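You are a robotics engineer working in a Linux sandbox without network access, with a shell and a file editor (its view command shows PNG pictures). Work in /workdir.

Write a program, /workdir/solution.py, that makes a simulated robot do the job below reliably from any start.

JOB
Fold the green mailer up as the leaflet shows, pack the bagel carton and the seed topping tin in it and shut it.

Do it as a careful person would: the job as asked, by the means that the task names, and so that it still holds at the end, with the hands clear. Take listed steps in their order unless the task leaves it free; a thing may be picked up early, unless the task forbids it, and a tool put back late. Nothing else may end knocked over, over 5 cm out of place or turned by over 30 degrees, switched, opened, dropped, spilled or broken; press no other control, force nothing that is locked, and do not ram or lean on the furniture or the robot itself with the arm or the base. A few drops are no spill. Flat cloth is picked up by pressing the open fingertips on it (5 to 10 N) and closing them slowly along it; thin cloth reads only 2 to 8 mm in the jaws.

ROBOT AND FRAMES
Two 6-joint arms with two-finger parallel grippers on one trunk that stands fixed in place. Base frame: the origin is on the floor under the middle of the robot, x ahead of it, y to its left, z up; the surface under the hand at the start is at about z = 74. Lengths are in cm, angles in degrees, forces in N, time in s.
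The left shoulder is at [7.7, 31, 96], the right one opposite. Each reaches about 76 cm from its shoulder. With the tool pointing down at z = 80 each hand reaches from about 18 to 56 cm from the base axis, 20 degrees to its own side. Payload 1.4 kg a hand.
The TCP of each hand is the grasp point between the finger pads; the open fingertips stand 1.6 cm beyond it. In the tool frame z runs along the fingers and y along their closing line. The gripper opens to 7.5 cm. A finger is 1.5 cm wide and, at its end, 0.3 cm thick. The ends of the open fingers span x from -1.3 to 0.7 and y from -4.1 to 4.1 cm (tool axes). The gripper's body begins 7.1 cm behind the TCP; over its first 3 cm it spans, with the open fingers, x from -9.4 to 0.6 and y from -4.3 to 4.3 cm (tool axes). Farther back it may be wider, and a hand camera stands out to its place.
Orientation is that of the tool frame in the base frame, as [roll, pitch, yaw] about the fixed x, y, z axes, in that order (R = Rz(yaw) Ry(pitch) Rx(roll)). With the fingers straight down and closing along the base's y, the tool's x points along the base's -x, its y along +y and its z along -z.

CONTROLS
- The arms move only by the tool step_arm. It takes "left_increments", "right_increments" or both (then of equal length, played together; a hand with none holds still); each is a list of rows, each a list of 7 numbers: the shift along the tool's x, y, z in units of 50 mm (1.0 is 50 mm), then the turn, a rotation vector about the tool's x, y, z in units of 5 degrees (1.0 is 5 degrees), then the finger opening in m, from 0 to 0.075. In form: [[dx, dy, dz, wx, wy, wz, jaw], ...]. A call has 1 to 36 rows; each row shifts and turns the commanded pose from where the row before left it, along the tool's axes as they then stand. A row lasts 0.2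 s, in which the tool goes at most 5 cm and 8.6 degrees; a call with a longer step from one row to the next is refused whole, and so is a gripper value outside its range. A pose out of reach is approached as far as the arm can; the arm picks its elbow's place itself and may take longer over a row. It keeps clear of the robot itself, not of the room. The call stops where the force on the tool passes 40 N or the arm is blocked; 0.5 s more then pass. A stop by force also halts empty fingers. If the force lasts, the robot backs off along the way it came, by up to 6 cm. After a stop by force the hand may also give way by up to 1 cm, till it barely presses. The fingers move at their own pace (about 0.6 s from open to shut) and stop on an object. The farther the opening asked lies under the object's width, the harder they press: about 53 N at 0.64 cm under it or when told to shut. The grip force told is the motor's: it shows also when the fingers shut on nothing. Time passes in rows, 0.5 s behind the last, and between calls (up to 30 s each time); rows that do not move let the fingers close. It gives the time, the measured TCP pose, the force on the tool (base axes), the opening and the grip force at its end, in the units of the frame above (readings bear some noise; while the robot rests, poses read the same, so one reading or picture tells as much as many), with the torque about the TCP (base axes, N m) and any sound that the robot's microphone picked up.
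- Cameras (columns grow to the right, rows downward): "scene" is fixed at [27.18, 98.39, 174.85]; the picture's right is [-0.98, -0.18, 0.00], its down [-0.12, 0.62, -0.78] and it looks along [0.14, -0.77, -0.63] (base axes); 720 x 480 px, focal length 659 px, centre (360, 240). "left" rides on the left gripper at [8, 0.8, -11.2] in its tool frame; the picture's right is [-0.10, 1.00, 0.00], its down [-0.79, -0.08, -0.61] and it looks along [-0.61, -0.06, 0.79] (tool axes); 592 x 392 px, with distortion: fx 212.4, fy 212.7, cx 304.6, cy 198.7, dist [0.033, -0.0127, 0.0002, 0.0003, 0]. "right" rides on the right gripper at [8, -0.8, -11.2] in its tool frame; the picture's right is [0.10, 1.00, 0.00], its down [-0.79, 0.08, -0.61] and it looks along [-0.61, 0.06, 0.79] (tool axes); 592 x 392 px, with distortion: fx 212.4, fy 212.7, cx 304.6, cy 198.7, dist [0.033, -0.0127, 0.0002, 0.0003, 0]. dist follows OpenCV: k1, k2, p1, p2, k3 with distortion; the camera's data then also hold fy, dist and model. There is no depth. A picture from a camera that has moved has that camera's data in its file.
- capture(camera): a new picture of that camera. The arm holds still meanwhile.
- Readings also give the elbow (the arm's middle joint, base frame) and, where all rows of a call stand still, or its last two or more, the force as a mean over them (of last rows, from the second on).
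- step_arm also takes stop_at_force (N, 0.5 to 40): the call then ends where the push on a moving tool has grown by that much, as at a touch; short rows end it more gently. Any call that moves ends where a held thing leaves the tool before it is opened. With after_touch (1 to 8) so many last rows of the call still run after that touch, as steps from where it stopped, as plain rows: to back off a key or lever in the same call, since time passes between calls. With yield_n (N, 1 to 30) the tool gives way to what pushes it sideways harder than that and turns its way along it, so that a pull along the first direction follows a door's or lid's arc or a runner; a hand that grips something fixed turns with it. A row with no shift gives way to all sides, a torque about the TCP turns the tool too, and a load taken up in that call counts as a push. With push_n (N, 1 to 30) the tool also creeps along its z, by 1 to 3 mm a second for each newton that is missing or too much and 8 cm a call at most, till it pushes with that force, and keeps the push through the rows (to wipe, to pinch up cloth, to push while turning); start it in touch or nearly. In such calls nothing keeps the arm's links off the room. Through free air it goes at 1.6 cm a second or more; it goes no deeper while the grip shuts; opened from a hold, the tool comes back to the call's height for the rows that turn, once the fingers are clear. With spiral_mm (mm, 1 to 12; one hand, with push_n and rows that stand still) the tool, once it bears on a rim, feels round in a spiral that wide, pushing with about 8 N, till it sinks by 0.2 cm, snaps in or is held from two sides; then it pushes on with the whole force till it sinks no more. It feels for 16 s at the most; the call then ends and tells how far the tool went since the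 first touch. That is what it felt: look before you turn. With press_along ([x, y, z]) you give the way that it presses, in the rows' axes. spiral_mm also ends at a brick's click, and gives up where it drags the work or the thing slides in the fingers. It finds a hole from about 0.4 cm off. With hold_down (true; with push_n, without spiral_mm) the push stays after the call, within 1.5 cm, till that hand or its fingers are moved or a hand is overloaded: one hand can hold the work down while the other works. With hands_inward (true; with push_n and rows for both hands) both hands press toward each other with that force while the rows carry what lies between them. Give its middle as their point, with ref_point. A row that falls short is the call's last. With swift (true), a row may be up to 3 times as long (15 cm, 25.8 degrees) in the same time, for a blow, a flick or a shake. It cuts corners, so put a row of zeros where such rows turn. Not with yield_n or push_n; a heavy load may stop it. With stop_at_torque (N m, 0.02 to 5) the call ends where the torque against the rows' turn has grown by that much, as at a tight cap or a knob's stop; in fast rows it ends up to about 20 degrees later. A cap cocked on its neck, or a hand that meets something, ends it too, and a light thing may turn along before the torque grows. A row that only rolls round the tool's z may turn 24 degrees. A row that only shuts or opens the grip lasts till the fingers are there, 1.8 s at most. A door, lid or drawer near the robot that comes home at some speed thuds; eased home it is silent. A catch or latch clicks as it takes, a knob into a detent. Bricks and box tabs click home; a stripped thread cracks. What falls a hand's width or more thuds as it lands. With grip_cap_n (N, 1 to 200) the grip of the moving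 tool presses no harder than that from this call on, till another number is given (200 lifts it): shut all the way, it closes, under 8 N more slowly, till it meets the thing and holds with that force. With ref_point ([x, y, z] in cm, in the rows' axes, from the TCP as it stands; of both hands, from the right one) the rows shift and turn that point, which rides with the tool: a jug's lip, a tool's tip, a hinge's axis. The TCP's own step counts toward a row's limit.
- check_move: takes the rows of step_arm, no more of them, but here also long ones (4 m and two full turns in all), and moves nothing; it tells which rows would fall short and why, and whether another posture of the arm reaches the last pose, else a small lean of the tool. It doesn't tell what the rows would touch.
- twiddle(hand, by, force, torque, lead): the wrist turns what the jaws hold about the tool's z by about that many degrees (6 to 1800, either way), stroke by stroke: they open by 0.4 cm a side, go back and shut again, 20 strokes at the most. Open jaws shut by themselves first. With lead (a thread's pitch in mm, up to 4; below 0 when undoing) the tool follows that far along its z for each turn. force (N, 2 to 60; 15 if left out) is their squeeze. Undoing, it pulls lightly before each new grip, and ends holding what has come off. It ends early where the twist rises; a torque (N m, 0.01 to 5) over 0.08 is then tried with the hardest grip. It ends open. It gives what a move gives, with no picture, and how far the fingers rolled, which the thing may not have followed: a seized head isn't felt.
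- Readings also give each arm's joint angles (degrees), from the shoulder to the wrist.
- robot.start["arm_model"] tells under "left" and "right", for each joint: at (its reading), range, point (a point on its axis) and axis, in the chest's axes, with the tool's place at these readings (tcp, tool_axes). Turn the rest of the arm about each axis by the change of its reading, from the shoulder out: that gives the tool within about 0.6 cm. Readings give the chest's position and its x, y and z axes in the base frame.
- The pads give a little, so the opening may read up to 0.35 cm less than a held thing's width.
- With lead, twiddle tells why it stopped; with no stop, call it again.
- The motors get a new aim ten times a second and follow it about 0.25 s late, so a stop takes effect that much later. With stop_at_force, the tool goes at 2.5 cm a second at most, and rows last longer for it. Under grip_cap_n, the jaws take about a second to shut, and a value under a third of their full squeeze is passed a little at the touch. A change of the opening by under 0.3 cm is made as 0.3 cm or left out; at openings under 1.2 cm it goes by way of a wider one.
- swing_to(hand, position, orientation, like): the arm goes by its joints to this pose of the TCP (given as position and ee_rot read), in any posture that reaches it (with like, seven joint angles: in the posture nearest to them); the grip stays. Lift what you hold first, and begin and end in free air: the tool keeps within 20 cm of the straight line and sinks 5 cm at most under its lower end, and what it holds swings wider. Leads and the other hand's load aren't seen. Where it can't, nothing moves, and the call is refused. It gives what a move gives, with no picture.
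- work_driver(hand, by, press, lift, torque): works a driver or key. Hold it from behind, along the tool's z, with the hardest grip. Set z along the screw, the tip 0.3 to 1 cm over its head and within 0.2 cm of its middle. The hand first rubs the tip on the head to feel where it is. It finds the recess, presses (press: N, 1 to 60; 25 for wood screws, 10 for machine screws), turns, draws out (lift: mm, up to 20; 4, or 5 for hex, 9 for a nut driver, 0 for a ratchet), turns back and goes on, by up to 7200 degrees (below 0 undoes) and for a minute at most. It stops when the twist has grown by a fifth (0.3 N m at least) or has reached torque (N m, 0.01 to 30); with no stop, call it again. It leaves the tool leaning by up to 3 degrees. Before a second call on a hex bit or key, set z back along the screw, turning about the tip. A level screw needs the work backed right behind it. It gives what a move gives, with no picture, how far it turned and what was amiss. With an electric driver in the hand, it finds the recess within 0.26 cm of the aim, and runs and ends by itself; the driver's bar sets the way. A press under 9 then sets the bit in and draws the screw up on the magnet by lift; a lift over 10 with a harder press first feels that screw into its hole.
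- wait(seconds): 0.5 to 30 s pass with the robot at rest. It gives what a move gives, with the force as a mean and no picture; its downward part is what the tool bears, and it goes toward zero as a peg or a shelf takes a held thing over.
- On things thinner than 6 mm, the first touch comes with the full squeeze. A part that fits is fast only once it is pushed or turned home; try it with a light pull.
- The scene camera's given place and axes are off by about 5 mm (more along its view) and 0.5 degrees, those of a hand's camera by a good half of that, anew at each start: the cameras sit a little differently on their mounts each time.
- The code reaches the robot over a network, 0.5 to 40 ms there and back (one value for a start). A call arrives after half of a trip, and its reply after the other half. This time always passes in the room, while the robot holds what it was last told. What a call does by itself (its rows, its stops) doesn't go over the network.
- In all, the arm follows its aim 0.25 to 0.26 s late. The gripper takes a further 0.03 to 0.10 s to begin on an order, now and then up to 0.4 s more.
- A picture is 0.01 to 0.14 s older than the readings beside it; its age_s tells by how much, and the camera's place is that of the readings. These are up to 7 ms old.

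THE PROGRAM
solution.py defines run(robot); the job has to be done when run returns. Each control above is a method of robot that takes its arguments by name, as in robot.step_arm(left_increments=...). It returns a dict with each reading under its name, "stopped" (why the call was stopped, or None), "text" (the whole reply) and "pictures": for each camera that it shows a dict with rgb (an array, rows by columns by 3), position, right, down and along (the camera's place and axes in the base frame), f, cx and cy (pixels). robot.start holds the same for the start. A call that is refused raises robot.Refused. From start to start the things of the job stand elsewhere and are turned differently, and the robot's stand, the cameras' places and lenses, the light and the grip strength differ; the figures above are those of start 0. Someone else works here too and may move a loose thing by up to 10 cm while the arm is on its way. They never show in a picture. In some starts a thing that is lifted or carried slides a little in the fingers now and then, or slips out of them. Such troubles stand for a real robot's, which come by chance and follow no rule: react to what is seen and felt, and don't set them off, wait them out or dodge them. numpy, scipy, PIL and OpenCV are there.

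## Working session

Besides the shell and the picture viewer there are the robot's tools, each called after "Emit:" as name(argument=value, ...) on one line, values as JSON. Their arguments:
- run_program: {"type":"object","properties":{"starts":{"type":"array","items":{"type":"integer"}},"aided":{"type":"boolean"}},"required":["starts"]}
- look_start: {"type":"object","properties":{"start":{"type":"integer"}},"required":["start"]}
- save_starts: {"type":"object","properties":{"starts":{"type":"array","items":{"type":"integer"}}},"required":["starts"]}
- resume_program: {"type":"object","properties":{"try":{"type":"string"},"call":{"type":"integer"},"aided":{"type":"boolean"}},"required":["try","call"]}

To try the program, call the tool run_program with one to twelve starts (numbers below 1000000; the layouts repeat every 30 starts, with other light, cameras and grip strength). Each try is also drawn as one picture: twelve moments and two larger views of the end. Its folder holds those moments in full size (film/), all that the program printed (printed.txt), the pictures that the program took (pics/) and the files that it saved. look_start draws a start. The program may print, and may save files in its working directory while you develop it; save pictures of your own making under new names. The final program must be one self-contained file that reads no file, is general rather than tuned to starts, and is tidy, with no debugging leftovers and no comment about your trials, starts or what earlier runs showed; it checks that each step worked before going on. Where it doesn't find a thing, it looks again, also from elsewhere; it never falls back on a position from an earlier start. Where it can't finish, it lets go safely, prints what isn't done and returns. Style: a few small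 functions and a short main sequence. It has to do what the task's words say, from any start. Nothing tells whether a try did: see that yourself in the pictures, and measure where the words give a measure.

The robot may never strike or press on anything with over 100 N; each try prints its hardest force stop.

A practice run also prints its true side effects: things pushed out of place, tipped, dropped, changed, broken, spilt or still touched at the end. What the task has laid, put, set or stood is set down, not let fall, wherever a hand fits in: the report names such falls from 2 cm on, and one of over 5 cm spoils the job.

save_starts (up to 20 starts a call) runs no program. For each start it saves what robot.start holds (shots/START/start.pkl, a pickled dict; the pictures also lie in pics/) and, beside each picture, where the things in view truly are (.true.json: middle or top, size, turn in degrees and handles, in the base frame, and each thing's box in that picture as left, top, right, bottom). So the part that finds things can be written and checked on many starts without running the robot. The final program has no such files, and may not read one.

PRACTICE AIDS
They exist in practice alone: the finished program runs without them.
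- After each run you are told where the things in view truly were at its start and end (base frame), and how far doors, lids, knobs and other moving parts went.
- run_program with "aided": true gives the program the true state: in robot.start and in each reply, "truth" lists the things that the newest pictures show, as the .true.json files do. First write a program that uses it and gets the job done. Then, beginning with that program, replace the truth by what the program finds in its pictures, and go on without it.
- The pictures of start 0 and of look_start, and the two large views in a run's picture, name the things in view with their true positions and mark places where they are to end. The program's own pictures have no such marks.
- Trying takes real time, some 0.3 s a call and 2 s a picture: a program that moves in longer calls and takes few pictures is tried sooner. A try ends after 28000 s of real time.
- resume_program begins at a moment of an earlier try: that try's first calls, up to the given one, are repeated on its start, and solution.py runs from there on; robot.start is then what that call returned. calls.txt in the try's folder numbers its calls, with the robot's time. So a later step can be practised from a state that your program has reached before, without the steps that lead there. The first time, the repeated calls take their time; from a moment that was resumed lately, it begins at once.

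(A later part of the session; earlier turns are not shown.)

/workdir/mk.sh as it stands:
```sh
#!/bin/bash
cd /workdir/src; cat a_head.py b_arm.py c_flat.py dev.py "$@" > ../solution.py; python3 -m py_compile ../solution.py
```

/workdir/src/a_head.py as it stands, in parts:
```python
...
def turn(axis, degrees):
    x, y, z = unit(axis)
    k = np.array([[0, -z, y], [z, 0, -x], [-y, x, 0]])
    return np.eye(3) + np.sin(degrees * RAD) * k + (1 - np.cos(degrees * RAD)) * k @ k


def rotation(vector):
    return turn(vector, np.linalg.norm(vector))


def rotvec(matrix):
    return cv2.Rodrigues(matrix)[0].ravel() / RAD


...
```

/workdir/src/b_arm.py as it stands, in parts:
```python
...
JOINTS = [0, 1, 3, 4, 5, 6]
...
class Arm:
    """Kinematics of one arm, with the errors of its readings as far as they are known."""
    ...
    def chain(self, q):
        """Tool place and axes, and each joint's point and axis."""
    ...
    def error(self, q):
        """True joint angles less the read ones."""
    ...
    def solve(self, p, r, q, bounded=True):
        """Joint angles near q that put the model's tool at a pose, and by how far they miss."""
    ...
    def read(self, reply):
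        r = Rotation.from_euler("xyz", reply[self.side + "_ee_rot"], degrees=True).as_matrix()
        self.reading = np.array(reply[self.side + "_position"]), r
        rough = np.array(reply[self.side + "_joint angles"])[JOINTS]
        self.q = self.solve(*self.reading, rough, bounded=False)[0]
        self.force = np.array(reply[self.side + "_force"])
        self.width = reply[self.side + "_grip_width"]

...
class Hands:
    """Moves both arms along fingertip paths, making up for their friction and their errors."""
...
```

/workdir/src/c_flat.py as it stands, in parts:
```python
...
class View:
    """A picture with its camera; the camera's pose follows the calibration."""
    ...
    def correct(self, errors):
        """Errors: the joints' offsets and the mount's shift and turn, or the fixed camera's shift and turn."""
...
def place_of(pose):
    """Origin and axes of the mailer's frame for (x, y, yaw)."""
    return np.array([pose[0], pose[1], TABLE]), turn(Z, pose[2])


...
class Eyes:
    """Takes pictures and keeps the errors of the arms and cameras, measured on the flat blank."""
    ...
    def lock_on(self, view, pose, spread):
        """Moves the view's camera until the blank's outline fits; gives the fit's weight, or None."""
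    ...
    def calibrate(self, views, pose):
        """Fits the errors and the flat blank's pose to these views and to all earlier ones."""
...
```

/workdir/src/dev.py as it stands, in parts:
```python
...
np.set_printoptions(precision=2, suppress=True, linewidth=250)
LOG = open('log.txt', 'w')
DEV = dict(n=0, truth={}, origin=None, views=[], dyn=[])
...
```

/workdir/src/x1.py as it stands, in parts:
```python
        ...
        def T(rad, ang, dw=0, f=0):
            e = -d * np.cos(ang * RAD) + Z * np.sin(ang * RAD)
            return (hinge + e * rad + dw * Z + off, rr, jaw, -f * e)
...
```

View /workdir/start0/pics/000_scene.png

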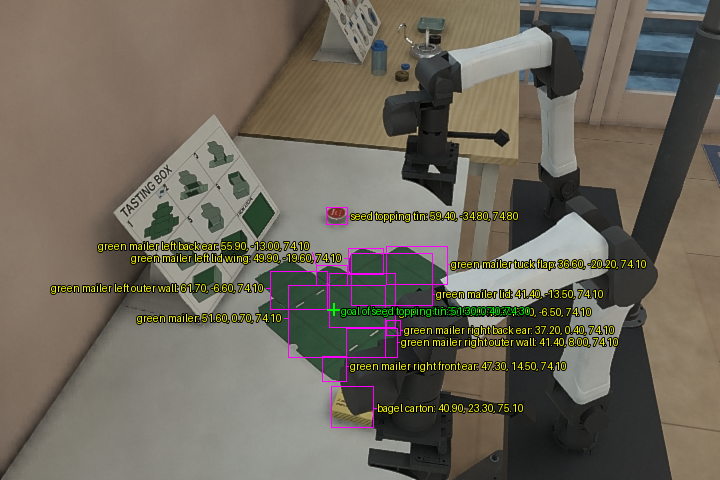

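```bash
cd /workdir && ls runs/ runs/011_start1 runs/011_start1/* | head -80; cat runs/011_start1/log.txt | cut -c1-220; python3 -c "
import json
d=json.load(open('shots/1/pics/000_scene.true.json'))
print(d.keys())
for t in d['things']: print(t)
" | cut -c1-500
```

```text
runs/011_start1/calls.txt
runs/011_start1/dev.pkl
runs/011_start1/film.png
runs/011_start1/log.txt
runs/011_start1/printed.txt
runs/011_start1/solution.py

runs/:
003_start17
004_start17
005_start1
006_start1
006_start21
006_start4
007_start21
008_start1
009_start1
010_start1
011_start1

runs/011_start1:
calls.txt
dev.pkl
film
film.png
log.txt
pics
printed.txt
solution.py

runs/011_start1/film:
00_18s.png
01_23s.png
02_29s.png
03_40s.png
04_46s.png
05_66s.png
06_72s.png
07_77s.png
08_84s.png
09_95s.png
10_116s.png
11_117s.png

runs/011_start1/pics:
032_right.json
032_right.png
044_right.json
044_right.png
045_left.json
045_left.png
062_right.json
062_right.png
074_right.json
074_right.png
075_left.json
075_left.png
17 t20 L(-8.1 2.7 0.3) e(-0.6 -0.8 0.0) F(-3 -3 15) j0.0 M(37.5 -7.0 -91)  
---- ear
18 t22 R(11.5 -8.8 1.6) e(-0.1 -0.4 -0.2) F(2 -4 2) j7.0 M(37.5 -7.0 -91)  
19 t23 R(11.5 -8.6 1.7) e(-0.1 -0.2 -0.1) F(-0 -2 0) j7.0 M(37.5 -7.0 -91)  
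20 t23 R(11.6 -8.5 1.8) e(-0.0 -0.1 -0.1) F(-1 -3 -3) j7.0 M(37.5 -7.0 -91)  
21 t24 R(11.6 -8.4 1.0) e(-0.0 -0.0 0.4) F(-1 -0 8) j7.0 M(37.5 -7.0 -91)  
w0 0.42263083927096545
22 t26 R(11.2 -8.4 1.0) e(0.7 -0.0 0.1) F(4 -3 5) j7.0 M(37.5 -7.0 -91)  
23 t26 R(11.1 -8.5 1.0) e(0.5 -0.1 0.1) F(6 2 6) j7.0 M(37.5 -7.0 -91)  
24 t28 R(10.3 -8.7 2.2) e(-0.2 -0.3 -0.1) F(3 -1 -4) j7.0 M(37.4 -7.0 -91) rfe=12  
25 t29 R(8.4 -7.8 4.5) e(-0.7 0.6 -0.1) F(2 -2 -1) j7.0 M(37.4 -6.9 -91)  
27 t30 R(7.6 -8.3 4.8) e(-0.2 0.1 -0.1) F(3 -7 2) j7.0 M(37.4 -6.9 -91)  
28 t31 R(7.6 -8.4 4.5) e(0.1 -0.0 -0.0) F(1 0 -3) j7.0 M(37.4 -7.0 -91)  
29 t32 R(10.5 -8.6 3.8) e(-0.0 -0.2 -0.1) F(-3 4 -4) j7.0 M(37.4 -7.0 -91)  
30 t34 R(5.6 -8.3 5.1) e(0.1 0.1 0.1) F(4 -3 0) j7.0 M(37.4 -7.0 -91)  
31 t35 R(10.7 -8.5 4.0) e(0.1 -0.1 0.1) F(-2 3 -0) j7.0 M(37.4 -7.0 -91)  
32 t36 R(3.5 -8.3 4.6) e(-0.0 0.1 0.0) F(3 -2 1) j7.0 M(37.4 -7.0 -91)  
33 t37 R(10.6 -8.4 3.7) e(0.1 0.0 -0.2) F(-3 5 -2) j7.0 M(37.4 -7.0 -91)  
34 t39 R(2.5 -8.4 3.7) e(0.0 0.0 0.0) F(3 -1 1) j7.0 M(37.4 -7.0 -91)  
35 t40 R(10.6 -8.4 3.8) e(0.1 -0.0 -0.1) F(-3 5 -2) j7.0 M(37.4 -7.0 -91)  
wait M(37.4 -7.0 -91)
wait M(37.4 -7.0 -91)
40 t67 R(10.6 -8.3 11.5) e(0.1 0.1 0.1) F(-0 -0 -3) j7.0 M(37.4 -7.0 -91)  
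---- front
41 t71 R(6.7 -9.4 1.8) e(0.2 -0.1 -0.0) F(0 -0 3) j7.0 M(37.5 -7.0 -91)  
42 t72 R(6.6 -9.6 1.7) e(0.1 -0.3 -0.1) F(0 0 1) j7.0 M(37.5 -7.0 -91)  
43 t72 R(6.3 -9.3 1.8) e(-0.2 0.0 -0.0) F(5 -2 2) j7.0 M(37.5 -7.0 -91)  
44 t73 R(6.7 -9.4 1.8) e(0.2 -0.1 -0.0) F(-3 1 -3) j7.0 M(37.5 -7.0 -91)  
45 t74 R(6.4 -9.4 1.1) e(-0.1 -0.1 0.5) F(0 -0 7) j7.0 M(37.5 -7.0 -91)  
w0 0.4963706931883678
46 t75 R(6.6 -8.7 1.1) e(0.1 -0.5 0.1) F(2 -4 4) j7.0 M(37.5 -7.0 -91)  
47 t76 R(6.4 -7.9 1.1) e(-0.1 0.5 0.2) F(-3 -2 2) j7.0 M(37.5 -7.0 -91)  
48 t77 R(5.3 -6.1 3.1) e(-1.2 2.0 0.4) F(-0 0 -3) j7.0 M(37.6 -7.0 -91) fw=1  
49 t79 R(5.9 -5.2 5.4) e(-0.6 1.4 0.0) F(-1 -0 -1) j7.0 M(37.6 -7.0 -91) fw=1  
51 t80 R(6.3 -4.6 5.9) e(-0.2 0.4 -0.0) F(-1 -0 -1) j7.0 M(37.6 -7.0 -91) fw=1  
52 t81 R(6.6 -4.7 5.5) e(0.1 0.0 0.0) F(-0 -1 1) j7.0 M(37.6 -7.0 -91) fw=1  
53 t82 R(6.6 -8.2 4.6) e(0.1 -0.1 0.1) F(-2 5 -2) j7.0 M(37.6 -7.0 -91) fw=1  
54 t84 R(6.5 -2.2 6.2) e(0.0 0.0 0.0) F(1 -4 0) j7.0 M(37.6 -7.0 -91) fw=1  
55 t85 R(6.5 -8.1 4.5) e(0.0 0.0 0.0) F(-2 4 -1) j7.0 M(37.6 -7.0 -91) fw=1  
56 t86 R(6.6 0.2 5.6) e(0.1 -0.2 0.1) F(2 -5 0) j7.0 M(37.6 -7.0 -91) fw=1  ['the right forearm leant on something, up to 8 N']
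57 t87 R(6.6 -8.0 4.7) e(0.1 0.1 0.2) F(-3 6 -2) j7.0 M(37.6 -7.0 -91) fw=1  
58 t89 R(6.7 1.6 4.5) e(0.2 -0.1 0.1) F(4 -5 3) j7.0 M(37.6 -7.0 -91) fw=1  ['the right forearm leant on something, up to 6 N']
59 t90 R(6.4 -7.9 4.4) e(-0.1 0.2 -0.1) F(-3 4 -2) j7.0 M(37.6 -7.0 -91) fw=1  
wait M(37.6 -7.0 -91) fw=1
wait M(37.6 -7.1 -91) fw=1
64 t117 R(6.4 -7.9 12.0) e(-0.1 0.2 -0.0) F(1 0 -2) j7.0 M(37.6 -7.1 -91) fw=1  
dict_keys(['time_s', 'things'])
{'name': 'green mailer', 'centre': [37.5, -7.0, 74.1], 'size': [18.6, 11.3, 0.3], 'yaw': -91.0, 'tilt': 0, 'foot_top_z': [74.0, 74.3], 'box': [369, 244, 407, 269]}
{'name': 'bagel carton', 'centre': [49.2, 28.5, 75.1], 'size': [11.8, 5.6, 2.2], 'yaw': 33.0, 'tilt': 0, 'foot_top_z': [74.0, 76.2], 'box': [313, 283, 344, 297]}
{'name': 'green mailer inside', 'top': [37.9, -7.0, 74.3], 'size': [14.2, 8.6], 'yaw': -91.0}
{'name': 'seed topping tin', 'centre': [47.7, -26.5, 74.8], 'size': [5.4, 5.4, 1.7], 'yaw': -11.0, 'tilt': 0, 'foot_top_z': [74.0, 75.7], 'box': [378, 226, 389, 235]}
{'name': 'green mailer right inner wall', 'centre': [37.3, -26.4, 74.1], 'handles': [[37.2, -28.7, 74.1]], 'moves': 'turns', 'axis': [-1.0, 0.01, 0.0], 'pivot': [37.3, -23.3, 74.1], 'now': 0.0, 'shut_open': [90.0, 0.0], 'box': [391, 231, 416, 242]}
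{'name': 'green mailer right wall top', 'centre': [37.3, -23.0, 74.1], 'moves': 'turns', 'axis': [-1.0, 0.01, 0.0], 'pivot': [37.3, -22.6, 74.1], 'now': 0.0, 'shut_open': [90.0, 0.0]}
{'name': 'green mailer right front ear', 'centre': [28.7, -18.4, 74.1], 'handles': [[29.1, -20.3, 74.1]], 'moves': 'turns', 'axis': [-1.0, 0.01, 0.0], 'pivot': [28.5, -15.9, 74.1], 'now': -0.0, 'shut_open': [90.0, 0.0], 'box': [408, 244, 416, 251]}
{'name': 'green mailer left inner wall', 'centre': [37.7, 12.4, 74.1], 'handles': [[37.7, 14.8, 74.1]], 'moves': 'turns', 'axis': [1.0, -0.01, 0.0], 'pivot': [37.7, 9.3, 74.1], 'now': 0.0, 'shut_open': [90.0, 0.0], 'box': [359, 272, 385, 285]}
{'name': 'green mailer right outer wall', 'centre': [37.3, -19.5, 74.1], 'moves': 'turns', 'axis': [-1.0, 0.01, 0.0], 'pivot': [37.4, -16.3, 74.1], 'now': -0.0, 'shut_open': [90.0, 0.0], 'box': [384, 237, 413, 249]}
{'name': 'green mailer left wall top', 'centre': [37.7, 9.0, 74.1], 'moves': 'turns', 'axis': [1.0, -0.01, 0.0], 'pivot': [37.7, 8.6, 74.1], 'now': 0.0, 'shut_open': [90.0, 0.0]}
{'name': 'green mailer right back ear', 'centre': [46.0, -18.6, 74.1], 'handles': [[45.6, -20.5, 74.1]], 'moves': 'turns', 'axis': [-1.0, 0.01, 0.0], 'pivot': [46.3, -16.1, 74.1], 'now': 0.0, 'shut_open': [90.0, 0.0], 'box': [372, 237, 387, 244]}
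```

```bash
cd /workdir && python3 -c "
import pickle
d=pickle.load(open('runs/006_start1/cal.pkl','rb'))
print(type(d), len(d))
x=d[0] if isinstance(d,list) else d
def show(x,ind=0):
    if isinstance(x,dict):
        for k,v in x.items():
            print(' '*ind,k,type(v).__name__, getattr(v,'shape',''), len(v) if hasattr(v,'__len__') else v)
    elif isinstance(x,(list,tuple)):
        for v in x[:4]: print(' '*ind,type(v).__name__); show(v,ind+2) if isinstance(v,dict) else None
show(x)
"; head -30 runs/008_start1/log.txt | cut -c1-250; cat runs/006_start1/solution.py | tail -40
```

```text
<class 'dict'> 6
 D list  32
 c ndarray (3,) 3
 Rm ndarray (3, 3) 3
 truth list  11
 start dict  24
 scene dict  9
1 t2 L(22.0 41.9 92.1) e(-0.0 -0.1 0.1) F(3 1 1) j0.0 R(22.1 -41.9 92.1) e(0.1 0.1 0.1) F(-0 -1 1) j0.0 M(37.5 -7.0 -91)  
spot [ 38. -12. -92.] 961.0
3 t6 L(29.8 10.2 87.6) e(-0.2 0.2 -0.4) F(-3 2 2) j0.0 R(29.9 -33.9 88.3) e(-0.1 0.1 0.3) F(1 -1 1) j0.0 M(37.5 -7.0 -91)  
6 t9 L(41.8 12.1 84.1) e(-0.2 0.1 0.1) F(-7 2 -1) j0.0 R(41.8 -36.1 83.9) e(-0.2 -0.1 -0.1) F(-1 0 0) j0.0 M(37.5 -7.0 -91)  
9 t13 L(37.9 4.1 85.8) e(-0.1 0.1 -0.2) F(4 -2 -0) j0.0 R(38.0 -28.0 86.1) e(0.1 -0.0 0.1) F(6 0 -1) j0.0 M(37.5 -7.0 -91)  
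12 t16 L(28.1 4.0 82.0) e(0.1 -0.0 -0.0) F(-4 7 -0) j0.0 R(27.7 -28.1 81.7) e(-0.2 -0.1 -0.3) F(3 1 1) j0.0 M(37.5 -7.0 -91)  
calibrated on 8/9 [ 37.75  -6.44 -89.63] [-0.89  0.28 -0.93  1.73  1.64 -0.63  0.08 -0.1   0.09 -0.06  0.23  0.05  1.1  -2.61  1.12 -3.44 -1.12 -1.95  0.13 -0.23 -0.19  0.02 -0.12  0.06 -0.63  0.46 -0.19  0.27  0.38  0.65]
15 t18 L(-4.0 0.1 6.1) e(0.0 0.1 0.1) F(-2 -4 0) j0.0 R(23.5 0.1 6.0) e(-0.0 0.1 -0.0) F(-2 -4 2) j0.0 M(37.5 -7.0 -91)  
16 t19 L(-4.0 0.0 6.0) e(-0.0 0.0 0.0) F(-5 -4 1) j0.0 M(37.5 -7.0 -91)  
SAVED cal at call 16
17 t20 L(-4.2 -0.2 1.0) e(-0.2 -0.2 0.0) F(-2 -2 4) j0.0 R(23.4 -0.1 0.9) e(-0.1 -0.1 -0.1) F(-1 -1 3) j0.0 M(37.5 -7.0 -91)  
18 t20 L(-4.1 -0.0 0.6) e(-0.1 -0.0 0.1) F(-4 -5 2) j0.0 R(23.4 0.0 0.7) e(-0.1 0.0 0.1) F(-2 -3 2) j0.0 M(37.5 -7.0 -91)  
19 t21 L(-3.8 0.1 0.6) e(0.2 0.1 0.3) F(-1 -3 2) j0.0 R(23.4 0.1 0.7) e(-0.1 0.1 0.4) F(1 2 4) j0.0 M(37.5 -7.0 -91)  
20 t22 L(-3.8 0.1 0.6) e(0.2 0.1 0.5) F(0 1 4) j0.0 R(23.5 0.0 0.7) e(-0.0 0.0 0.6) F(-0 -0 6) j0.0 M(37.5 -7.0 -91)  
21 t23 L(-4.0 -0.1 0.3) e(0.0 -0.1 0.0) F(1 -0 10) j0.0 R(23.5 0.0 0.7) e(-0.0 0.0 0.7) F(-2 -2 8) j0.0 M(37.5 -7.0 -91)  
23 t23 R(23.2 0.1 0.7) e(0.2 0.1 0.7) F(9 6 6) j0.0 M(37.5 -7.0 -91)  
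24 t24 R(23.1 0.1 0.7) e(0.5 0.1 0.7) F(9 3 7) j0.0 M(37.5 -7.0 -91)  
25 t25 R(23.0 0.1 0.7) e(0.7 0.1 0.7) F(10 4 8) j0.0 M(37.5 -7.0 -91)  
27 t26 R(22.1 -0.3 0.7) e(-0.2 -0.3 0.6) F(4 -1 6) j0.0 M(37.5 -6.9 -91)  
28 t26 R(22.1 -0.3 0.7) e(-0.2 -0.3 0.4) F(4 -4 4) j0.0 M(37.5 -6.9 -91)  
29 t27 R(22.1 -0.2 0.8) e(-0.2 -0.2 0.2) F(4 -1 -3) j0.0 M(37.5 -6.9 -91)  
30 t28 R(21.9 -0.1 1.0) e(-0.3 -0.1 -0.0) F(5 5 -0) j0.0 M(37.5 -6.9 -91)  
31 t28 R(20.8 -0.7 1.8) e(-1.2 -0.7 0.3) F(1 -0 -4) j0.0 M(37.5 -6.9 -91)  
32 t29 R(20.6 -0.5 2.2) e(-0.9 -0.5 0.2) F(2 4 -2) j0.0 M(37.5 -6.9 -91)  
33 t30 R(19.1 -0.6 2.8) e(-1.4 -0.6 0.3) F(3 6 -2) j0.0 M(37.5 -6.9 -91)  
35 t31 R(23.7 -0.0 2.5) e(-0.3 -0.0 -0.0) F(-3 -7 1) j0.0 M(37.5 -6.9 -91)  
            rr=[];Rc=R0
            for i in range(N):
                rr.append([*map(float,Rc.T@d/5),*map(float,np.degrees(rv)/5),s.jaw[h]]); Rc=Rc@Rot.from_rotvec(rv).as_matrix()
            rows[h+'_increments']=rr; s.cmd[h]=(np.array(p,float),R)
        for k in range(0,N,36):
            s.last=s.r.step_arm(**{a:b[k:k+36] for a,b in rows.items()},**opts); s.n+=1
        for h in t:
            p,R=s.pose(h)
            log(s.n,f"t={s.last['time_s']} {h} cmd",s.cmd[h][0],'err',p-s.cmd[h][0],np.degrees(Rot.from_matrix(R@s.cmd[h][1].T).as_rotvec()).round(1),'F',s.last[h+'_force'],'jaw',s.last[h+'_grip_width'],'q',np.delete(s.last[h+'_joint angles'],2).round(0),s.last['stopped'])
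        extra=[l for l in s.last['text'].split('\n') if not l.startswith(('time_s','left_','right_','chest','left joints','right joints'))]
        if extra: log('   EXTRA',extra)
        if 'truth' in s.last: log('     ',angles(s.last))
        return s.last
def angles(r):
    o=[]
    for t in r['truth']:
        if t['name']=='green mailer': o.append(f"M{t['centre']} {t['yaw']} tilt {t['tilt']}")
        elif abs(t.get('now',0))>0.6: o.append(''.join(w[0] for w in t['name'].split()[2:])+'=%.0f'%t['now'])
    return ' '.join(o)
def mailer(r):
    m=[t for t in r['truth'] if t['name']=='green mailer'][0]
    Rm=rot(Z,m['yaw']); c=np.array([*m['centre'][:2],74.0])
    return c,Rm
def lean(d,deg,xdir):
    d=np.array(d,float); d/=np.linalg.norm(d); a=np.radians(deg)
    return frame(-Z*np.cos(a)+d*np.sin(a),xdir)
def tip(p,R,j=0,side=0): return (np.array(p)-R@[0.1,side*(j/2+0.15),1.6],R,j)
def run(robot):
    b=Bot(robot); c,Rm=mailer(robot.start); rng=np.random.default_rng(1); D=[]
    for h,o in (('right','left'),('left','right')):
        sg=1 if h=='left' else -1
        park=[25,-sg*45,92]
        b.go(**{o:(park,radial(o,park,10),0)})
        for k in range(16):
            p=np.array([rng.uniform(32,44),sg*rng.uniform(0,18)+c[1]*0.5,rng.uniform(82,92)])
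            R=radial(h,p,rng.uniform(10,40),0)@rot(Z,rng.uniform(-80,80))@rot(X,rng.uniform(-20,20))
            b.go(**{h:(p,R,0 if k%3 else 7.5)})
            r=b.cap(h); pic=r['pictures'][h]
            D.append(dict(h=h,pic=pic,q=b.last[h+'_joint angles'],pose=b.pose(h),cmd=b.cmd[h],F=b.last[h+'_force'],jaw=b.last[h+'_grip_width']))
    pickle.dump(dict(D=D,c=c,Rm=Rm,truth=robot.start['truth'],start={k:v for k,v in robot.start.items()},scene=b.cap('scene')['pictures']['scene']),open('cal.pkl','wb'))
```

```bash
cd /workdir && cat > offline.py <<'EOF'
import sys, os, pickle, numpy as np
def load(*parts):
    src = ''.join(open('/workdir/src/' + p).read() for p in ('a_head.py', 'b_arm.py', 'c_flat.py', 'dev.py') + parts)
    src = src.replace("LOG = open('log.txt', 'w')", "import sys; LOG = sys.stdout")
    g = {}; exec(compile(src, 'sol', 'exec'), g); return g
class Fake:
    def __init__(s, start): s.start = start
EOF
cat > t_cal.py <<'EOF'
from offline import *
globals().update(load())
for st in (1,):
    d = pickle.load(open(f'runs/006_start{st}/cal.pkl','rb'))
    hands = Hands(Fake(d['start'])); eyes = Eyes(hands); views=[]
    for e in d['D']:
        a = getattr(hands, e['h']); a.reading = e['pose']; a.q = a.solve(*e['pose'], np.array(e['q'])[JOINTS], bounded=False)[0]
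        v = View(e['h'], e['pic'], a); v.correct(np.zeros(12)); views.append(v)
    m=[t for t in d['truth'] if t['name']=='green mailer'][0]
    pose = np.array([*m['centre'][:2], m['yaw']]); print(pose)
    p = eyes.calibrate(views, pose)
    data = pickle.load(open('runs/008_start1/cal.pkl','rb'))
    data['errors'] = eyes.errors
    for a,s in zip(data['arms'],('left','right')): a['offset'] = eyes.errors[Eyes.SLOTS[s]][:6].copy()
    data['rest'] = (p,); data['origin']=p
    pickle.dump(data, open('tmp/good1.pkl','wb'))
EOF
python3 t_cal.py
```

```text
[ 37.5  -7.  -91. ]
calibrated on 32/32 [ 38.2   -5.71 -88.32] [-1.91 -0.33  0.05  1.34  1.7  -0.42 -0.01 -0.15  0.02 -0.06  0.24  0.06  1.84 -0.47 -0.58 -3.63 -1.25 -2.49 -0.03 -0.23 -0.04  0.19 -0.24  0.06  0.    0.    0.    0.    0.    0.  ]
```

```bash
cd /workdir && cat > t_cal2.py <<'EOF'
from offline import *
globals().update(load())
from scipy.optimize import least_squares
for st in (1,21,4):
    d = pickle.load(open(f'runs/006_start{st}/cal.pkl','rb'))
    hands = Hands(Fake(d['start'])); eyes = Eyes(hands); views=[]
    m=[t for t in d['truth'] if t['name']=='green mailer'][0]
    pose = np.array([*m['centre'][:2], m['yaw']]); print('start',st,pose, d['start']['chest position'], d['start']['chest axes'][0])
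    for e in d['D']:
        a = getattr(hands, e['h']); a.reading = e['pose']; a.q = a.solve(*e['pose'], np.array(e['q'])[JOINTS], bounded=False)[0]
        v = View(e['h'], e['pic'], a); v.correct(np.zeros(12))
        w = eyes.lock_on(v, pose, (1.5,3.0))
        if w is not None: views.append((v, v.place.copy(), v.axes.copy(), w))
    for side in ('left','right'):
        vs=[x for x in views if x[0].name==side]
        def res(e, raw=False):
            o=[]
            for v,p,r,w in vs:
                v.correct(e); miss=np.r_[p-v.place, rotvec(r@v.axes.T)]
                L=np.linalg.cholesky(np.linalg.inv(np.linalg.inv(w+1e-6*np.eye(6))+np.diag(Eyes.PLAY['hand']**2)))
                o.append(miss if raw else L.T@miss)
            return np.array(o) if raw else np.r_[np.concatenate(o), e/Eyes.SPREAD[:12]]
        s=least_squares(res,np.zeros(12))
        print(side,len(vs),s.x,'rms',np.sqrt((res(s.x,True)**2).mean(0)), 'cost',s.cost.round(1))
EOF
python3 t_cal2.py
```

```text
start 1 [ 37.5  -7.  -91. ] [0.0, 0.0, 96.01] [1.0, 0.0, 0.0]
left 16 [-0.35  0.74 -1.73  1.92  1.24 -1.4  -0.02 -0.16  0.12 -0.07  0.34  0.09] rms [0.09 0.19 0.11 0.18 0.19 0.19] cost 56.7
right 16 [ 0.91 -2.06  2.67 -5.16 -0.58 -0.97  0.04 -0.23 -0.66  0.24 -0.2   0.07] rms [0.22 0.34 0.25 0.3  0.45 0.25] cost 143.2
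start 21 [ 36.9   1.4 -62. ] [-0.01, 0.0, 96.0] [1.0, 0.0004, 0.0]
left 16 [ 0.85 -1.53  1.16 -2.    1.83  0.65  0.02  0.01  0.    0.01 -0.06 -0.01] rms [0.15 0.11 0.04 0.19 0.24 0.19] cost 32.0
right 16 [-0.82  1.72 -3.25  4.71  1.12 -4.22  0.31  0.01  0.22 -0.19  0.37 -0.07] rms [0.26 0.34 0.32 0.24 0.32 0.22] cost 187.7
start 4 [  43.9   -7.9 -110. ] [-0.02, -0.01, 95.99] [1.0, 0.0004, 0.0]
left 16 [-0.28  0.05 -0.57 -0.22 -0.67 -4.51 -0.02  0.05  0.68 -0.09  0.12  0.04] rms [0.08 0.1  0.05 0.21 0.18 0.32] cost 50.1
right 16 [ 0.63 -1.72  2.03 -3.73  0.08  3.41 -0.3  -0.14 -0.   -0.13 -0.32  0.12] rms [0.14 0.27 0.15 0.18 0.24 0.23] cost 80.0
```

```bash
cd /workdir && cat > t_cal3.py <<'EOF'
from offline import *
G=load(); globals().update(G)
from scipy.optimize import least_squares
data=[]
for st in (1,21,4):
    d = pickle.load(open(f'runs/006_start{st}/cal.pkl','rb'))
    hands = Hands(Fake(d['start'])); eyes = Eyes(hands)
    m=[t for t in d['truth'] if t['name']=='green mailer'][0]
    pose = np.array([*m['centre'][:2], m['yaw']])
    piv=[t for t in d['truth'] if 'axis' in t and 'outer' in t['name']]
    print(st,pose,[(t['pivot'],t['axis']) for t in piv])
    o,ax=place_of(pose); prev={}
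    for e in d['D']:
        a = getattr(hands, e['h']); a.reading = e['pose']; a.q = a.solve(*e['pose'], np.array(e['q'])[JOINTS], bounded=False)[0]
        v = View(e['h'], e['pic'], a); v.correct(np.zeros(12))
        w = eyes.lock_on(v, pose, (1.5,3.0))
        dq=np.sign(a.q-prev.get(e['h'],a.q)); prev[e['h']]=a.q.copy()
        if w is not None:
            p0,r0=a.chain(a.q)[:2]
            G['SAG'][:]=1; tq=a.error(a.q); G['SAG'][:]=[0, 0.05, 0.05, 0.43, 0.45, 0]
            data.append(dict(st=st,side=e['h'],arm=a,q=a.q.copy(),dq=dq,tq=tq,cp=r0.T@(v.given[0]-p0),cr=r0.T@v.given[1],p=ax.T@(v.place-o),r=ax.T@v.axes,pose=pose,
              L=np.linalg.cholesky(np.linalg.inv(np.linalg.inv(w+1e-6*np.eye(6))+np.diag(np.array([.05]*3+[.1]*3)**2)))))
pickle.dump([{k:(v if k!='arm' else v.__dict__) for k,v in x.items()} for x in data],open('tmp/pnp.pkl','wb'))
EOF
python3 t_cal3.py
cat > t_cal4.py <<'EOF'
from offline import *
G=load(); globals().update(G)
from scipy.optimize import least_squares
data=pickle.load(open('tmp/pnp.pkl','rb'))
for x in data:
    a=Arm.__new__(Arm); a.__dict__.update(x['arm']); x['arm']=a
sts=[1,21,4]
def fit(free, posesig):
    def unpack(z):
        return z[:72].reshape(3,2,12), z[72:81].reshape(3,3), z[81:87], z[87:93], z[93:99], z[99], z[100:106]
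    def res(z, raw=False):
        E,P,sag,back,gain,scale,common=unpack(z); o=[]
        for x in data:
            i=sts.index(x['st']); j=int(x['side']=='right'); e=E[i,j]
            q=x['q']+e[:6]+(np.array([0,.05,.05,.43,.45,0])+sag*free[0])*x['tq']+back*free[1]*x['dq']+gain*free[2]*(x['q']-x['arm'].at)/100
            p,r=x['arm'].chain(q)[:2]
            cp=p+r@(x['cp']+e[6:9]); cr=r@rotation(e[9:])@x['cr']
            oo,ax=place_of(x['pose']+P[i])
            miss=np.r_[oo+ax@x['p']*(1+scale*free[3]/100)-cp, rotvec(ax@x['r']@cr.T)]
            o.append(miss if raw else x['L'].T@miss)
        if raw: return np.array(o)
        return np.r_[np.concatenate(o),(E/Eyes.SPREAD[:12]).ravel(),(P/posesig).ravel(),z[81:]/2]
    s=least_squares(res,np.zeros(106),loss='soft_l1',f_scale=2,max_nfev=8)
    E,P,sag,back,gain,scale,_=unpack(s.x)
    print(free,posesig,'cost %.0f'%s.cost,'rms',np.sqrt((res(s.x,True)**2).mean(0)))
    print(' P',P.ravel(),'sag',sag,'back',back,'gain',gain,'scale %.2f'%scale)
    print(E.reshape(6,12))
fit((0,0,0,0),np.array([.05,.05,.3]))
fit((1,1,1,1),np.array([.05,.05,.3]))
EOF
time python3 t_cal4.py
```

```text
1 [ 37.5  -7.  -91. ] [([37.4, -16.3, 74.1], [-1.0, 0.01, 0.0])]
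21 [ 36.9   1.4 -62. ] [([41.2, -6.9, 74.1], [-0.88, -0.47, 0.0]), ([32.5, 9.6, 74.1], [0.88, 0.47, 0.0])]
4 [  43.9   -7.9 -110. ] [([40.8, -16.7, 74.1], [-0.94, 0.34, 0.0])]
(0, 0, 0, 0) [0.05 0.05 0.3 ] cost 893 rms [0.13 0.27 0.16 0.33 0.28 0.32]
 P [ 0.26  0.38  1.4  -0.49 -0.37 -1.6   0.46  0.3   1.21] sag [0. 0. 0. 0. 0. 0.] back [0. 0. 0. 0. 0. 0.] gain [0. 0. 0. 0. 0. 0.] scale 0.00
[[-0.8   0.13 -0.44  1.05  1.53 -0.35 -0.12 -0.13 -0.01 -0.11  0.54  0.31]
 [ 1.21 -0.95 -0.53 -2.28 -0.85 -0.92  0.43 -0.23 -0.03  0.35 -0.94 -0.77]
 [ 1.21 -0.84  0.04 -1.14  0.94 -0.19  0.28 -0.1  -0.04 -0.34 -0.46  0.18]
 [-0.71  0.31  0.11  2.46  1.47 -1.6   0.08 -0.44 -0.26 -0.27  0.79 -1.33]
 [-0.39 -0.11 -0.44 -0.24  0.04 -1.92 -0.11  0.49  0.73  0.11  0.2   1.64]
 [ 0.27 -0.65 -0.42 -1.94 -0.57  1.22 -0.04  0.17  0.39 -0.03 -0.86  1.04]]
(1, 1, 1, 1) [0.05 0.05 0.3 ] cost 1194 rms [0.2  0.34 0.19 0.42 0.4  0.29]
 P [ 0.17  0.28  0.87 -0.34 -0.2  -1.46  0.32  0.22  1.34] sag [ 0.   -0.05 -0.01 -0.09 -0.05  0.01] back [-0.17  0.   -0.03 -0.08 -0.1  -0.05] gain [ 0.14  0.08  0.07  0.48  0.02 -0.09] scale -0.11
[[-0.74  0.43 -0.04  1.    1.45 -0.53 -0.32 -0.13 -0.03 -0.2   0.61  0.51]
 [ 1.14 -0.75 -0.48 -1.53 -0.44 -0.61  0.5  -0.11  0.04  0.2  -1.22 -0.55]
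 [ 0.76 -0.43  0.22 -0.7   0.79 -0.35  0.44 -0.27 -0.14 -0.3  -0.69  0.39]
 [-0.61  0.62  0.54  1.85  1.47 -1.57 -0.21 -0.44 -0.42 -0.09  1.38 -1.39]
 [-0.11  0.18 -0.13 -0.09  0.22 -1.63 -0.16  0.49  0.71  0.08  0.15  1.45]
 [ 0.11 -0.44 -0.19 -1.39 -0.65  1.07  0.01  0.15  0.42 -0.11 -1.2   0.97]]
real	0m26.025s
user	0m27.208s
sys	0m0.051s
```

```bash
cd /workdir && cat > t_cal5.py <<'EOF'
from offline import *
G=load(); globals().update(G)
from scipy.optimize import least_squares
data=pickle.load(open('tmp/pnp.pkl','rb'))
for x in data:
    a=Arm.__new__(Arm); a.__dict__.update(x['arm']); x['arm']=a
for mode in ('base','sag'):
  for st in (1,21,4):
    for side in ('left','right'):
        D=[x for x in data if x['st']==st and x['side']==side]
        def res(z, raw=False):
            o=[]; e=z[:12]; b=z[12:18]
            for x in D:
                q=x['q']+e[:6]+(np.array([0,.05,.05,.43,.45,0])+(z[18:24] if mode=='sag' else 0))*x['tq']
                p,r=x['arm'].chain(q)[:2]
                cp=p+r@(x['cp']+e[6:9]); cr=r@rotation(e[9:])@x['cr']
                oo,ax=place_of(x['pose'])
                if mode=='base': oo=oo+b[:3]; ax=rotation(b[3:])@ax
                miss=np.r_[oo+ax@x['p']-cp, rotvec(ax@x['r']@cr.T)]
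                o.append(miss if raw else x['L'].T@miss)
            if raw: return np.array(o)
            return np.r_[np.concatenate(o),e/Eyes.SPREAD[:12],z[12:]/3]
        s=least_squares(res,np.zeros(24),method='lm')
        print(mode,st,side,'cost %.0f'%s.cost,'rms',np.sqrt((res(s.x,True)**2).mean(0)),'\n     e',s.x[:12],'x',s.x[12:18] if mode=='base' else s.x[18:])
EOF
time python3 t_cal5.py
```

```text
base 1 left cost 49 rms [0.05 0.05 0.04 0.1  0.1  0.21] 
     e [ 0.02 -0.7   0.48  1.61  1.14 -0.37  0.   -0.11 -0.17 -0.08  0.22  0.06] x [-1.07  0.3   0.25 -0.28  0.56  0.57]
base 1 right cost 39 rms [0.06 0.09 0.05 0.13 0.14 0.23] 
     e [ 0.02 -0.27 -0.37 -3.87 -1.56 -2.44  0.   -0.24  0.05  0.19 -0.31  0.07] x [ 1.32  0.34 -0.29  0.27  0.26  1.  ]
base 21 left cost 42 rms [0.12 0.08 0.03 0.12 0.18 0.19] 
     e [ 0.07 -0.57  0.43 -1.63  1.08  0.1   0.02  0.04  0.01 -0.01 -0.05 -0.02] x [ 0.15  0.25 -0.26 -0.06  0.76 -0.06]
base 21 right cost 51 rms [0.06 0.1  0.05 0.1  0.1  0.16] 
     e [-0.01 -0.44  0.44  3.96  1.08 -2.9   0.46 -0.02 -0.22 -0.14  0.3  -0.04] x [-1.91 -0.53  0.07  0.01  0.63 -0.49]
base 4 left cost 129 rms [0.07 0.08 0.06 0.19 0.18 0.35] 
     e [-0.01 -0.45  0.12 -0.04 -1.15 -4.1   0.01  0.1   0.59 -0.12  0.06  0.01] x [-0.71 -0.04  0.07 -0.33  0.62 -0.08]
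base 4 right cost 68 rms [0.07 0.1  0.06 0.15 0.13 0.24] 
     e [ 0.07 -0.6  -0.18 -2.83 -0.31  2.49 -0.34 -0.12  0.47 -0.11 -0.37  0.09] x [ 1.06  0.28 -0.04 -0.01 -0.09  0.47]
sag 1 left cost 146 rms [0.08 0.17 0.1  0.23 0.18 0.18] 
     e [-0.35  1.14 -0.84  1.7   1.29 -1.4   0.02 -0.16  0.12 -0.05  0.37  0.1 ] x [ 0.   -0.04 -0.19  0.33 -0.22  4.07]
sag 1 right cost 229 rms [0.22 0.33 0.2  0.51 0.37 0.28] 
     e [ 0.73 -2.95  2.95 -4.88 -0.72 -1.14 -0.07 -0.2  -0.71  0.17 -0.15  0.06] x [ 0.    0.1   0.03 -0.87  0.37  4.97]
sag 21 left cost 73 rms [0.15 0.12 0.05 0.22 0.22 0.18] 
     e [ 0.79 -1.53  0.74 -1.74  1.73  0.63  0.04 -0.01  0.   -0.04 -0.11  0.  ] x [ 0.    0.01  0.06 -0.2   0.21  4.43]
sag 21 right cost 314 rms [0.23 0.32 0.24 0.49 0.29 0.26] 
     e [-0.77  4.21 -4.22  4.32  1.04 -4.13  0.5   0.   -0.12 -0.04  0.28 -0.08] x [ 0.   -0.19  0.07  0.22 -1.91  3.93]
sag 4 left cost 141 rms [0.07 0.1  0.06 0.19 0.17 0.3 ] 
     e [-0.28 -0.17 -0.74 -0.37 -0.66 -4.5  -0.    0.06  0.79 -0.09  0.12  0.04] x [ 0.    0.01  0.01  0.52 -0.04  8.77]
sag 4 right cost 145 rms [0.11 0.26 0.13 0.3  0.19 0.23] 
     e [ 0.59 -2.3   2.31 -3.38  0.09  3.38 -0.33 -0.13 -0.01 -0.19 -0.35  0.11] x [ 0.    0.07 -0.03 -0.53  0.31  4.41]
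real	0m8.445s
user	0m8.533s
sys	0m0.071s
```

```bash
cd /workdir && python3 -c "
import pickle
s=pickle.load(open('shots/1/start.pkl','rb'))
for k in ('left','right'):
    for a,b in s['arm_model'][k].items(): print(k,a,b)
"
cat > t_cal6.py <<'EOF'
from offline import *
G=load(); globals().update(G)
from scipy.optimize import least_squares
data=pickle.load(open('tmp/pnp.pkl','rb'))
for x in data:
    a=Arm.__new__(Arm); a.__dict__.update(x['arm']); x['arm']=a
def chain2(a,q,extra):
    # extra: (7,6) small shift+turn inserted before each joint, at the joint's point, in reference axes
    r,t=np.eye(3),np.zeros(3)
    for i,(point,axis,angle) in enumerate(zip(a.points,a.axes,q-a.at)):
        P=r@point+t
        if extra[i].any():
            P=P+r@extra[i,:3]; r=r@rotation(extra[i,3:])
        r=r@turn(axis,angle); t=P-r@point
    return r@a.tcp+t, r@a.tool
for name,idx in [('none',[]),('shift0',[(0,0),(0,1),(0,2)]),('rot1',[(1,3),(1,4),(1,5)]),('rot2',[(2,3),(2,4),(2,5)]),('rot3',[(3,3),(3,4),(3,5)]),('shift1',[(1,0),(1,1),(1,2)]),('base6',[(0,k) for k in range(6)])]:
  print(name)
  for st in (1,21,4):
    for side in ('left','right'):
        D=[x for x in data if x['st']==st and x['side']==side]
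        def res(z):
            o=[]; e=z[:12]; ex=np.zeros((6,6))
            for k,(i,j) in enumerate(idx): ex[i,j]=z[13+k]
            oo,ax=place_of(D[0]['pose']+[0,0,z[12]])
            for x in D:
                p,r=chain2(x['arm'],x['q']+e[:6]+np.array([0,.05,.05,.43,.45,0])*x['tq'],ex)
                cp=p+r@(x['cp']+e[6:9]); cr=r@rotation(e[9:])@x['cr']
                o.append(x['L'].T@np.r_[oo+ax@x['p']-cp, rotvec(ax@x['r']@cr.T)])
            return np.r_[np.concatenate(o),e/Eyes.SPREAD[:12],z[12]/.3,z[13:]/3]
        s=least_squares(res,np.zeros(13+len(idx)),method='lm')
        print('  ',st,side,'cost %.0f'%s.cost,s.x[:6],s.x[12:])
EOF
time python3 t_cal6.py
```

```text
left at [-28.47, 5.23, 0.0, 100.58, 74.52, 91.12, -28.27]
left range [[-148.0, 173.0], [-88.0, 118.0], [0.0, 0.0], [2.0, 175.0], [-88.0, 88.0], [2.0, 178.0], [-118.0, 118.0]]
left point [[6.0, 30.0, -4.09], [7.76, 30.95, 0.0], [7.76, 30.95, 0.0], [9.87, 32.1, 26.29], [32.03, 44.12, 25.39], [35.47, 45.98, 17.97], [31.94, 44.15, 14.46]]
left axis [[0.0, 0.0, -1.0], [-0.4768, 0.879, 0.0], [0.0, 0.0, 0.0], [-0.4768, 0.879, 0.0], [-0.4768, 0.879, 0.0], [0.879, 0.4768, -0.0057], [0.0143, -0.0145, 0.9998]]
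left slides [False, False, False, False, False, False, False]
left tcp [27.36, 44.32, 1.43]
left tool_axes [[-0.9999, -0.0036, 0.0143], [-0.0034, 0.9999, 0.0146], [-0.0143, 0.0145, -0.9998]]
right at [-37.73, 4.58, 0.0, 97.79, 77.07, 90.55, -37.2]
right range [[-148.0, 173.0], [-88.0, 118.0], [0.0, 0.0], [2.0, 175.0], [-88.0, 88.0], [2.0, 178.0], [-118.0, 118.0]]
right point [[6.0, -30.0, -4.09], [7.58, -31.22, 0.0], [7.58, -31.22, 0.0], [9.25, -32.51, 26.32], [29.19, -47.94, 26.93], [32.37, -50.41, 19.57], [29.26, -48.04, 16.0]]
right axis [[0.0, 0.0, 1.0], [0.6119, 0.7909, 0.0], [0.0, 0.0, 0.0], [0.6119, 0.7909, 0.0], [0.6119, 0.7909, 0.0], [-0.7909, 0.6119, -0.0098], [0.0018, -0.0136, -0.9999]]
right slides [False, False, False, False, False, False, False]
right tcp [24.88, -48.18, 2.89]
right tool_axes [[-1.0, 0.0093, -0.0019], [0.0093, 0.9999, -0.0136], [0.0018, -0.0136, -0.9999]]
none
   1 left cost 115 [-0.2   0.43 -1.23  1.74  1.63 -0.46] [0.9]
   1 right cost 241 [ 0.85 -1.52  1.63 -4.4  -1.31 -2.5 ] [1.79]
   21 left cost 54 [ 0.72 -1.32  0.81 -1.83  1.45 -0.03] [-0.67]
   21 right cost 385 [-0.72  1.01 -2.24  4.31  1.59 -2.78] [-1.54]
   4 left cost 152 [-0.24 -0.05 -0.55 -0.13 -0.6  -4.31] [0.18]
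   4 right cost 180 [ 0.48 -1.57  1.69 -3.43 -0.3   2.65] [0.74]
shift0
   1 left cost 59 [ 0.49 -0.97  0.58  1.49  1.6  -0.58] [ 0.09  1.16 -0.17 -0.3 ]
   1 right cost 46 [-0.81 -0.34 -0.39 -3.87 -1.32 -2.61] [ 0.18 -1.77  0.25  0.25]
   21 left cost 50 [ 0.02 -1.21  0.57 -1.73  1.44 -0.07] [-0.01 -0.43 -0.33 -0.03]
   21 right cost 61 [ 0.35 -0.92  0.5   3.87  1.36 -3.07] [-0.07  1.88  0.37 -0.31]
   4 left cost 141 [-0.07 -0.73  0.25 -0.18 -0.6  -4.36] [-0.02  0.43 -0.14 -0.18]
   4 right cost 68 [-0.31 -0.52 -0.18 -2.83 -0.35  2.52] [ 0.08 -1.18 -0.03  0.09]
rot1
   1 left cost 112 [ 0.26  0.05 -1.25  1.77  1.21 -0.39] [0.89 0.2  0.54 0.55]
   1 right cost 235 [ 0.48 -0.16  1.7  -4.43 -1.67 -2.32] [ 1.74 -1.22 -0.84  0.33]
   21 left cost 52 [ 0.17 -0.14  0.82 -1.82  1.28  0.03] [-0.7  -0.44 -1.15 -0.56]
   21 right cost 383 [ 0.27  0.12 -2.23  4.3   1.48 -2.78] [-1.58 -0.59  0.69 -1.07]
   4 left cost 149 [ 0.15 -0.   -0.57 -0.1  -1.   -4.22] [0.17 0.41 0.14 0.48]
   4 right cost 179 [ 0.3  -0.17  1.71 -3.44 -0.37  2.69] [ 0.74 -0.99 -1.04  0.18]
rot2
   1 left cost 113 [ 0.02  0.45 -0.13  1.77  1.45 -0.46] [ 0.85  0.62 -0.97  0.29]
   1 right cost 240 [ 0.72 -1.56  0.18 -4.43 -1.18 -2.49] [1.71 0.99 1.14 0.15]
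   21 left cost 52 [ 0.99 -1.33  0.08 -1.83  1.24  0.  ] [-0.78  0.54  0.52  0.26]
   21 right cost 370 [-1.09  1.03 -0.21  4.26  2.11 -2.79] [-1.78  1.51 -1.39  0.3 ]
   4 left cost 148 [ 0.05 -0.03 -0.06 -0.1  -0.91 -4.29] [ 0.07  0.42 -0.39  0.37]
   4 right cost 178 [ 0.57 -1.58  0.17 -3.47 -0.28  2.59] [ 0.72  1.04  1.13 -0.15]
rot3
   1 left cost 110 [-0.15  0.39 -1.17  0.87  1.67 -0.58] [ 1.   -0.57  0.66  0.17]
   1 right cost 237 [ 0.95 -1.55  1.7  -2.22 -1.46 -2.39] [ 1.7  -1.47 -1.68 -0.25]
   21 left cost 52 [ 0.78 -1.35  0.85 -0.93  1.44 -0.09] [-0.59 -0.56 -0.74  0.16]
   21 right cost 377 [-0.74  1.05 -2.3   2.16  1.48 -2.64] [-1.43 -1.4   1.66  0.15]
   4 left cost 144 [-0.16 -0.08 -0.5  -0.14 -0.55 -4.45] [ 0.3  -0.18 -0.1   0.24]
   4 right cost 180 [ 0.46 -1.57  1.68 -1.72 -0.28  2.65] [ 0.75 -1.09 -1.32  0.04]
shift1
   1 left cost 94 [-0.22 -0.69  0.36  1.4   1.6  -0.55] [ 0.83  0.64  0.31 -0.02]
   1 right cost 98 [ 0.47  0.01 -1.12 -3.5  -1.34 -2.52] [ 1.35 -1.    1.   -0.17]
   21 left cost 50 [ 0.53 -0.94 -0.   -1.49  1.45 -0.02] [-0.46 -0.38  0.06 -0.15]
   21 right cost 159 [-0.83 -1.1   1.15  3.42  1.39 -3.11] [-1.18  1.32  1.02  0.21]
   4 left cost 151 [-0.34 -0.23 -0.41 -0.09 -0.61 -4.35] [ 0.25  0.12 -0.06 -0.08]
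   4 right cost 101 [ 0.38 -0.2  -0.93 -2.37 -0.33  2.6 ] [ 0.69 -0.83  0.71 -0.28]
base6
   1 left cost 49 [ 0.03 -0.68  0.48  1.61  1.14 -0.38] [ 0.01  1.25 -0.09 -0.37  0.27 -0.57 -0.55]
   1 right cost 40 [-0.05 -0.28 -0.36 -3.87 -1.56 -2.44] [ 0.03 -1.79  0.31  0.24 -0.27 -0.26 -0.9 ]
   21 left cost 42 [-0.   -0.56  0.43 -1.63  1.09  0.1 ] [-0.01 -0.41 -0.29 -0.13  0.05 -0.76 -0.03]
   21 right cost 50 [ 0.02 -0.42  0.44  3.96  1.09 -2.9 ] [-0.01  1.98  0.29 -0.38 -0.   -0.64  0.44]
   4 left cost 129 [-0.01 -0.45  0.12 -0.04 -1.15 -4.1 ] [-0.    0.47 -0.11 -0.26  0.32 -0.62  0.08]
   4 right cost 68 [-0.02 -0.6  -0.18 -2.83 -0.31  2.49] [ 0.02 -1.21  0.02  0.1   0.01  0.09 -0.36]
real	0m17.564s
user	0m17.659s
sys	0m0.036s
```

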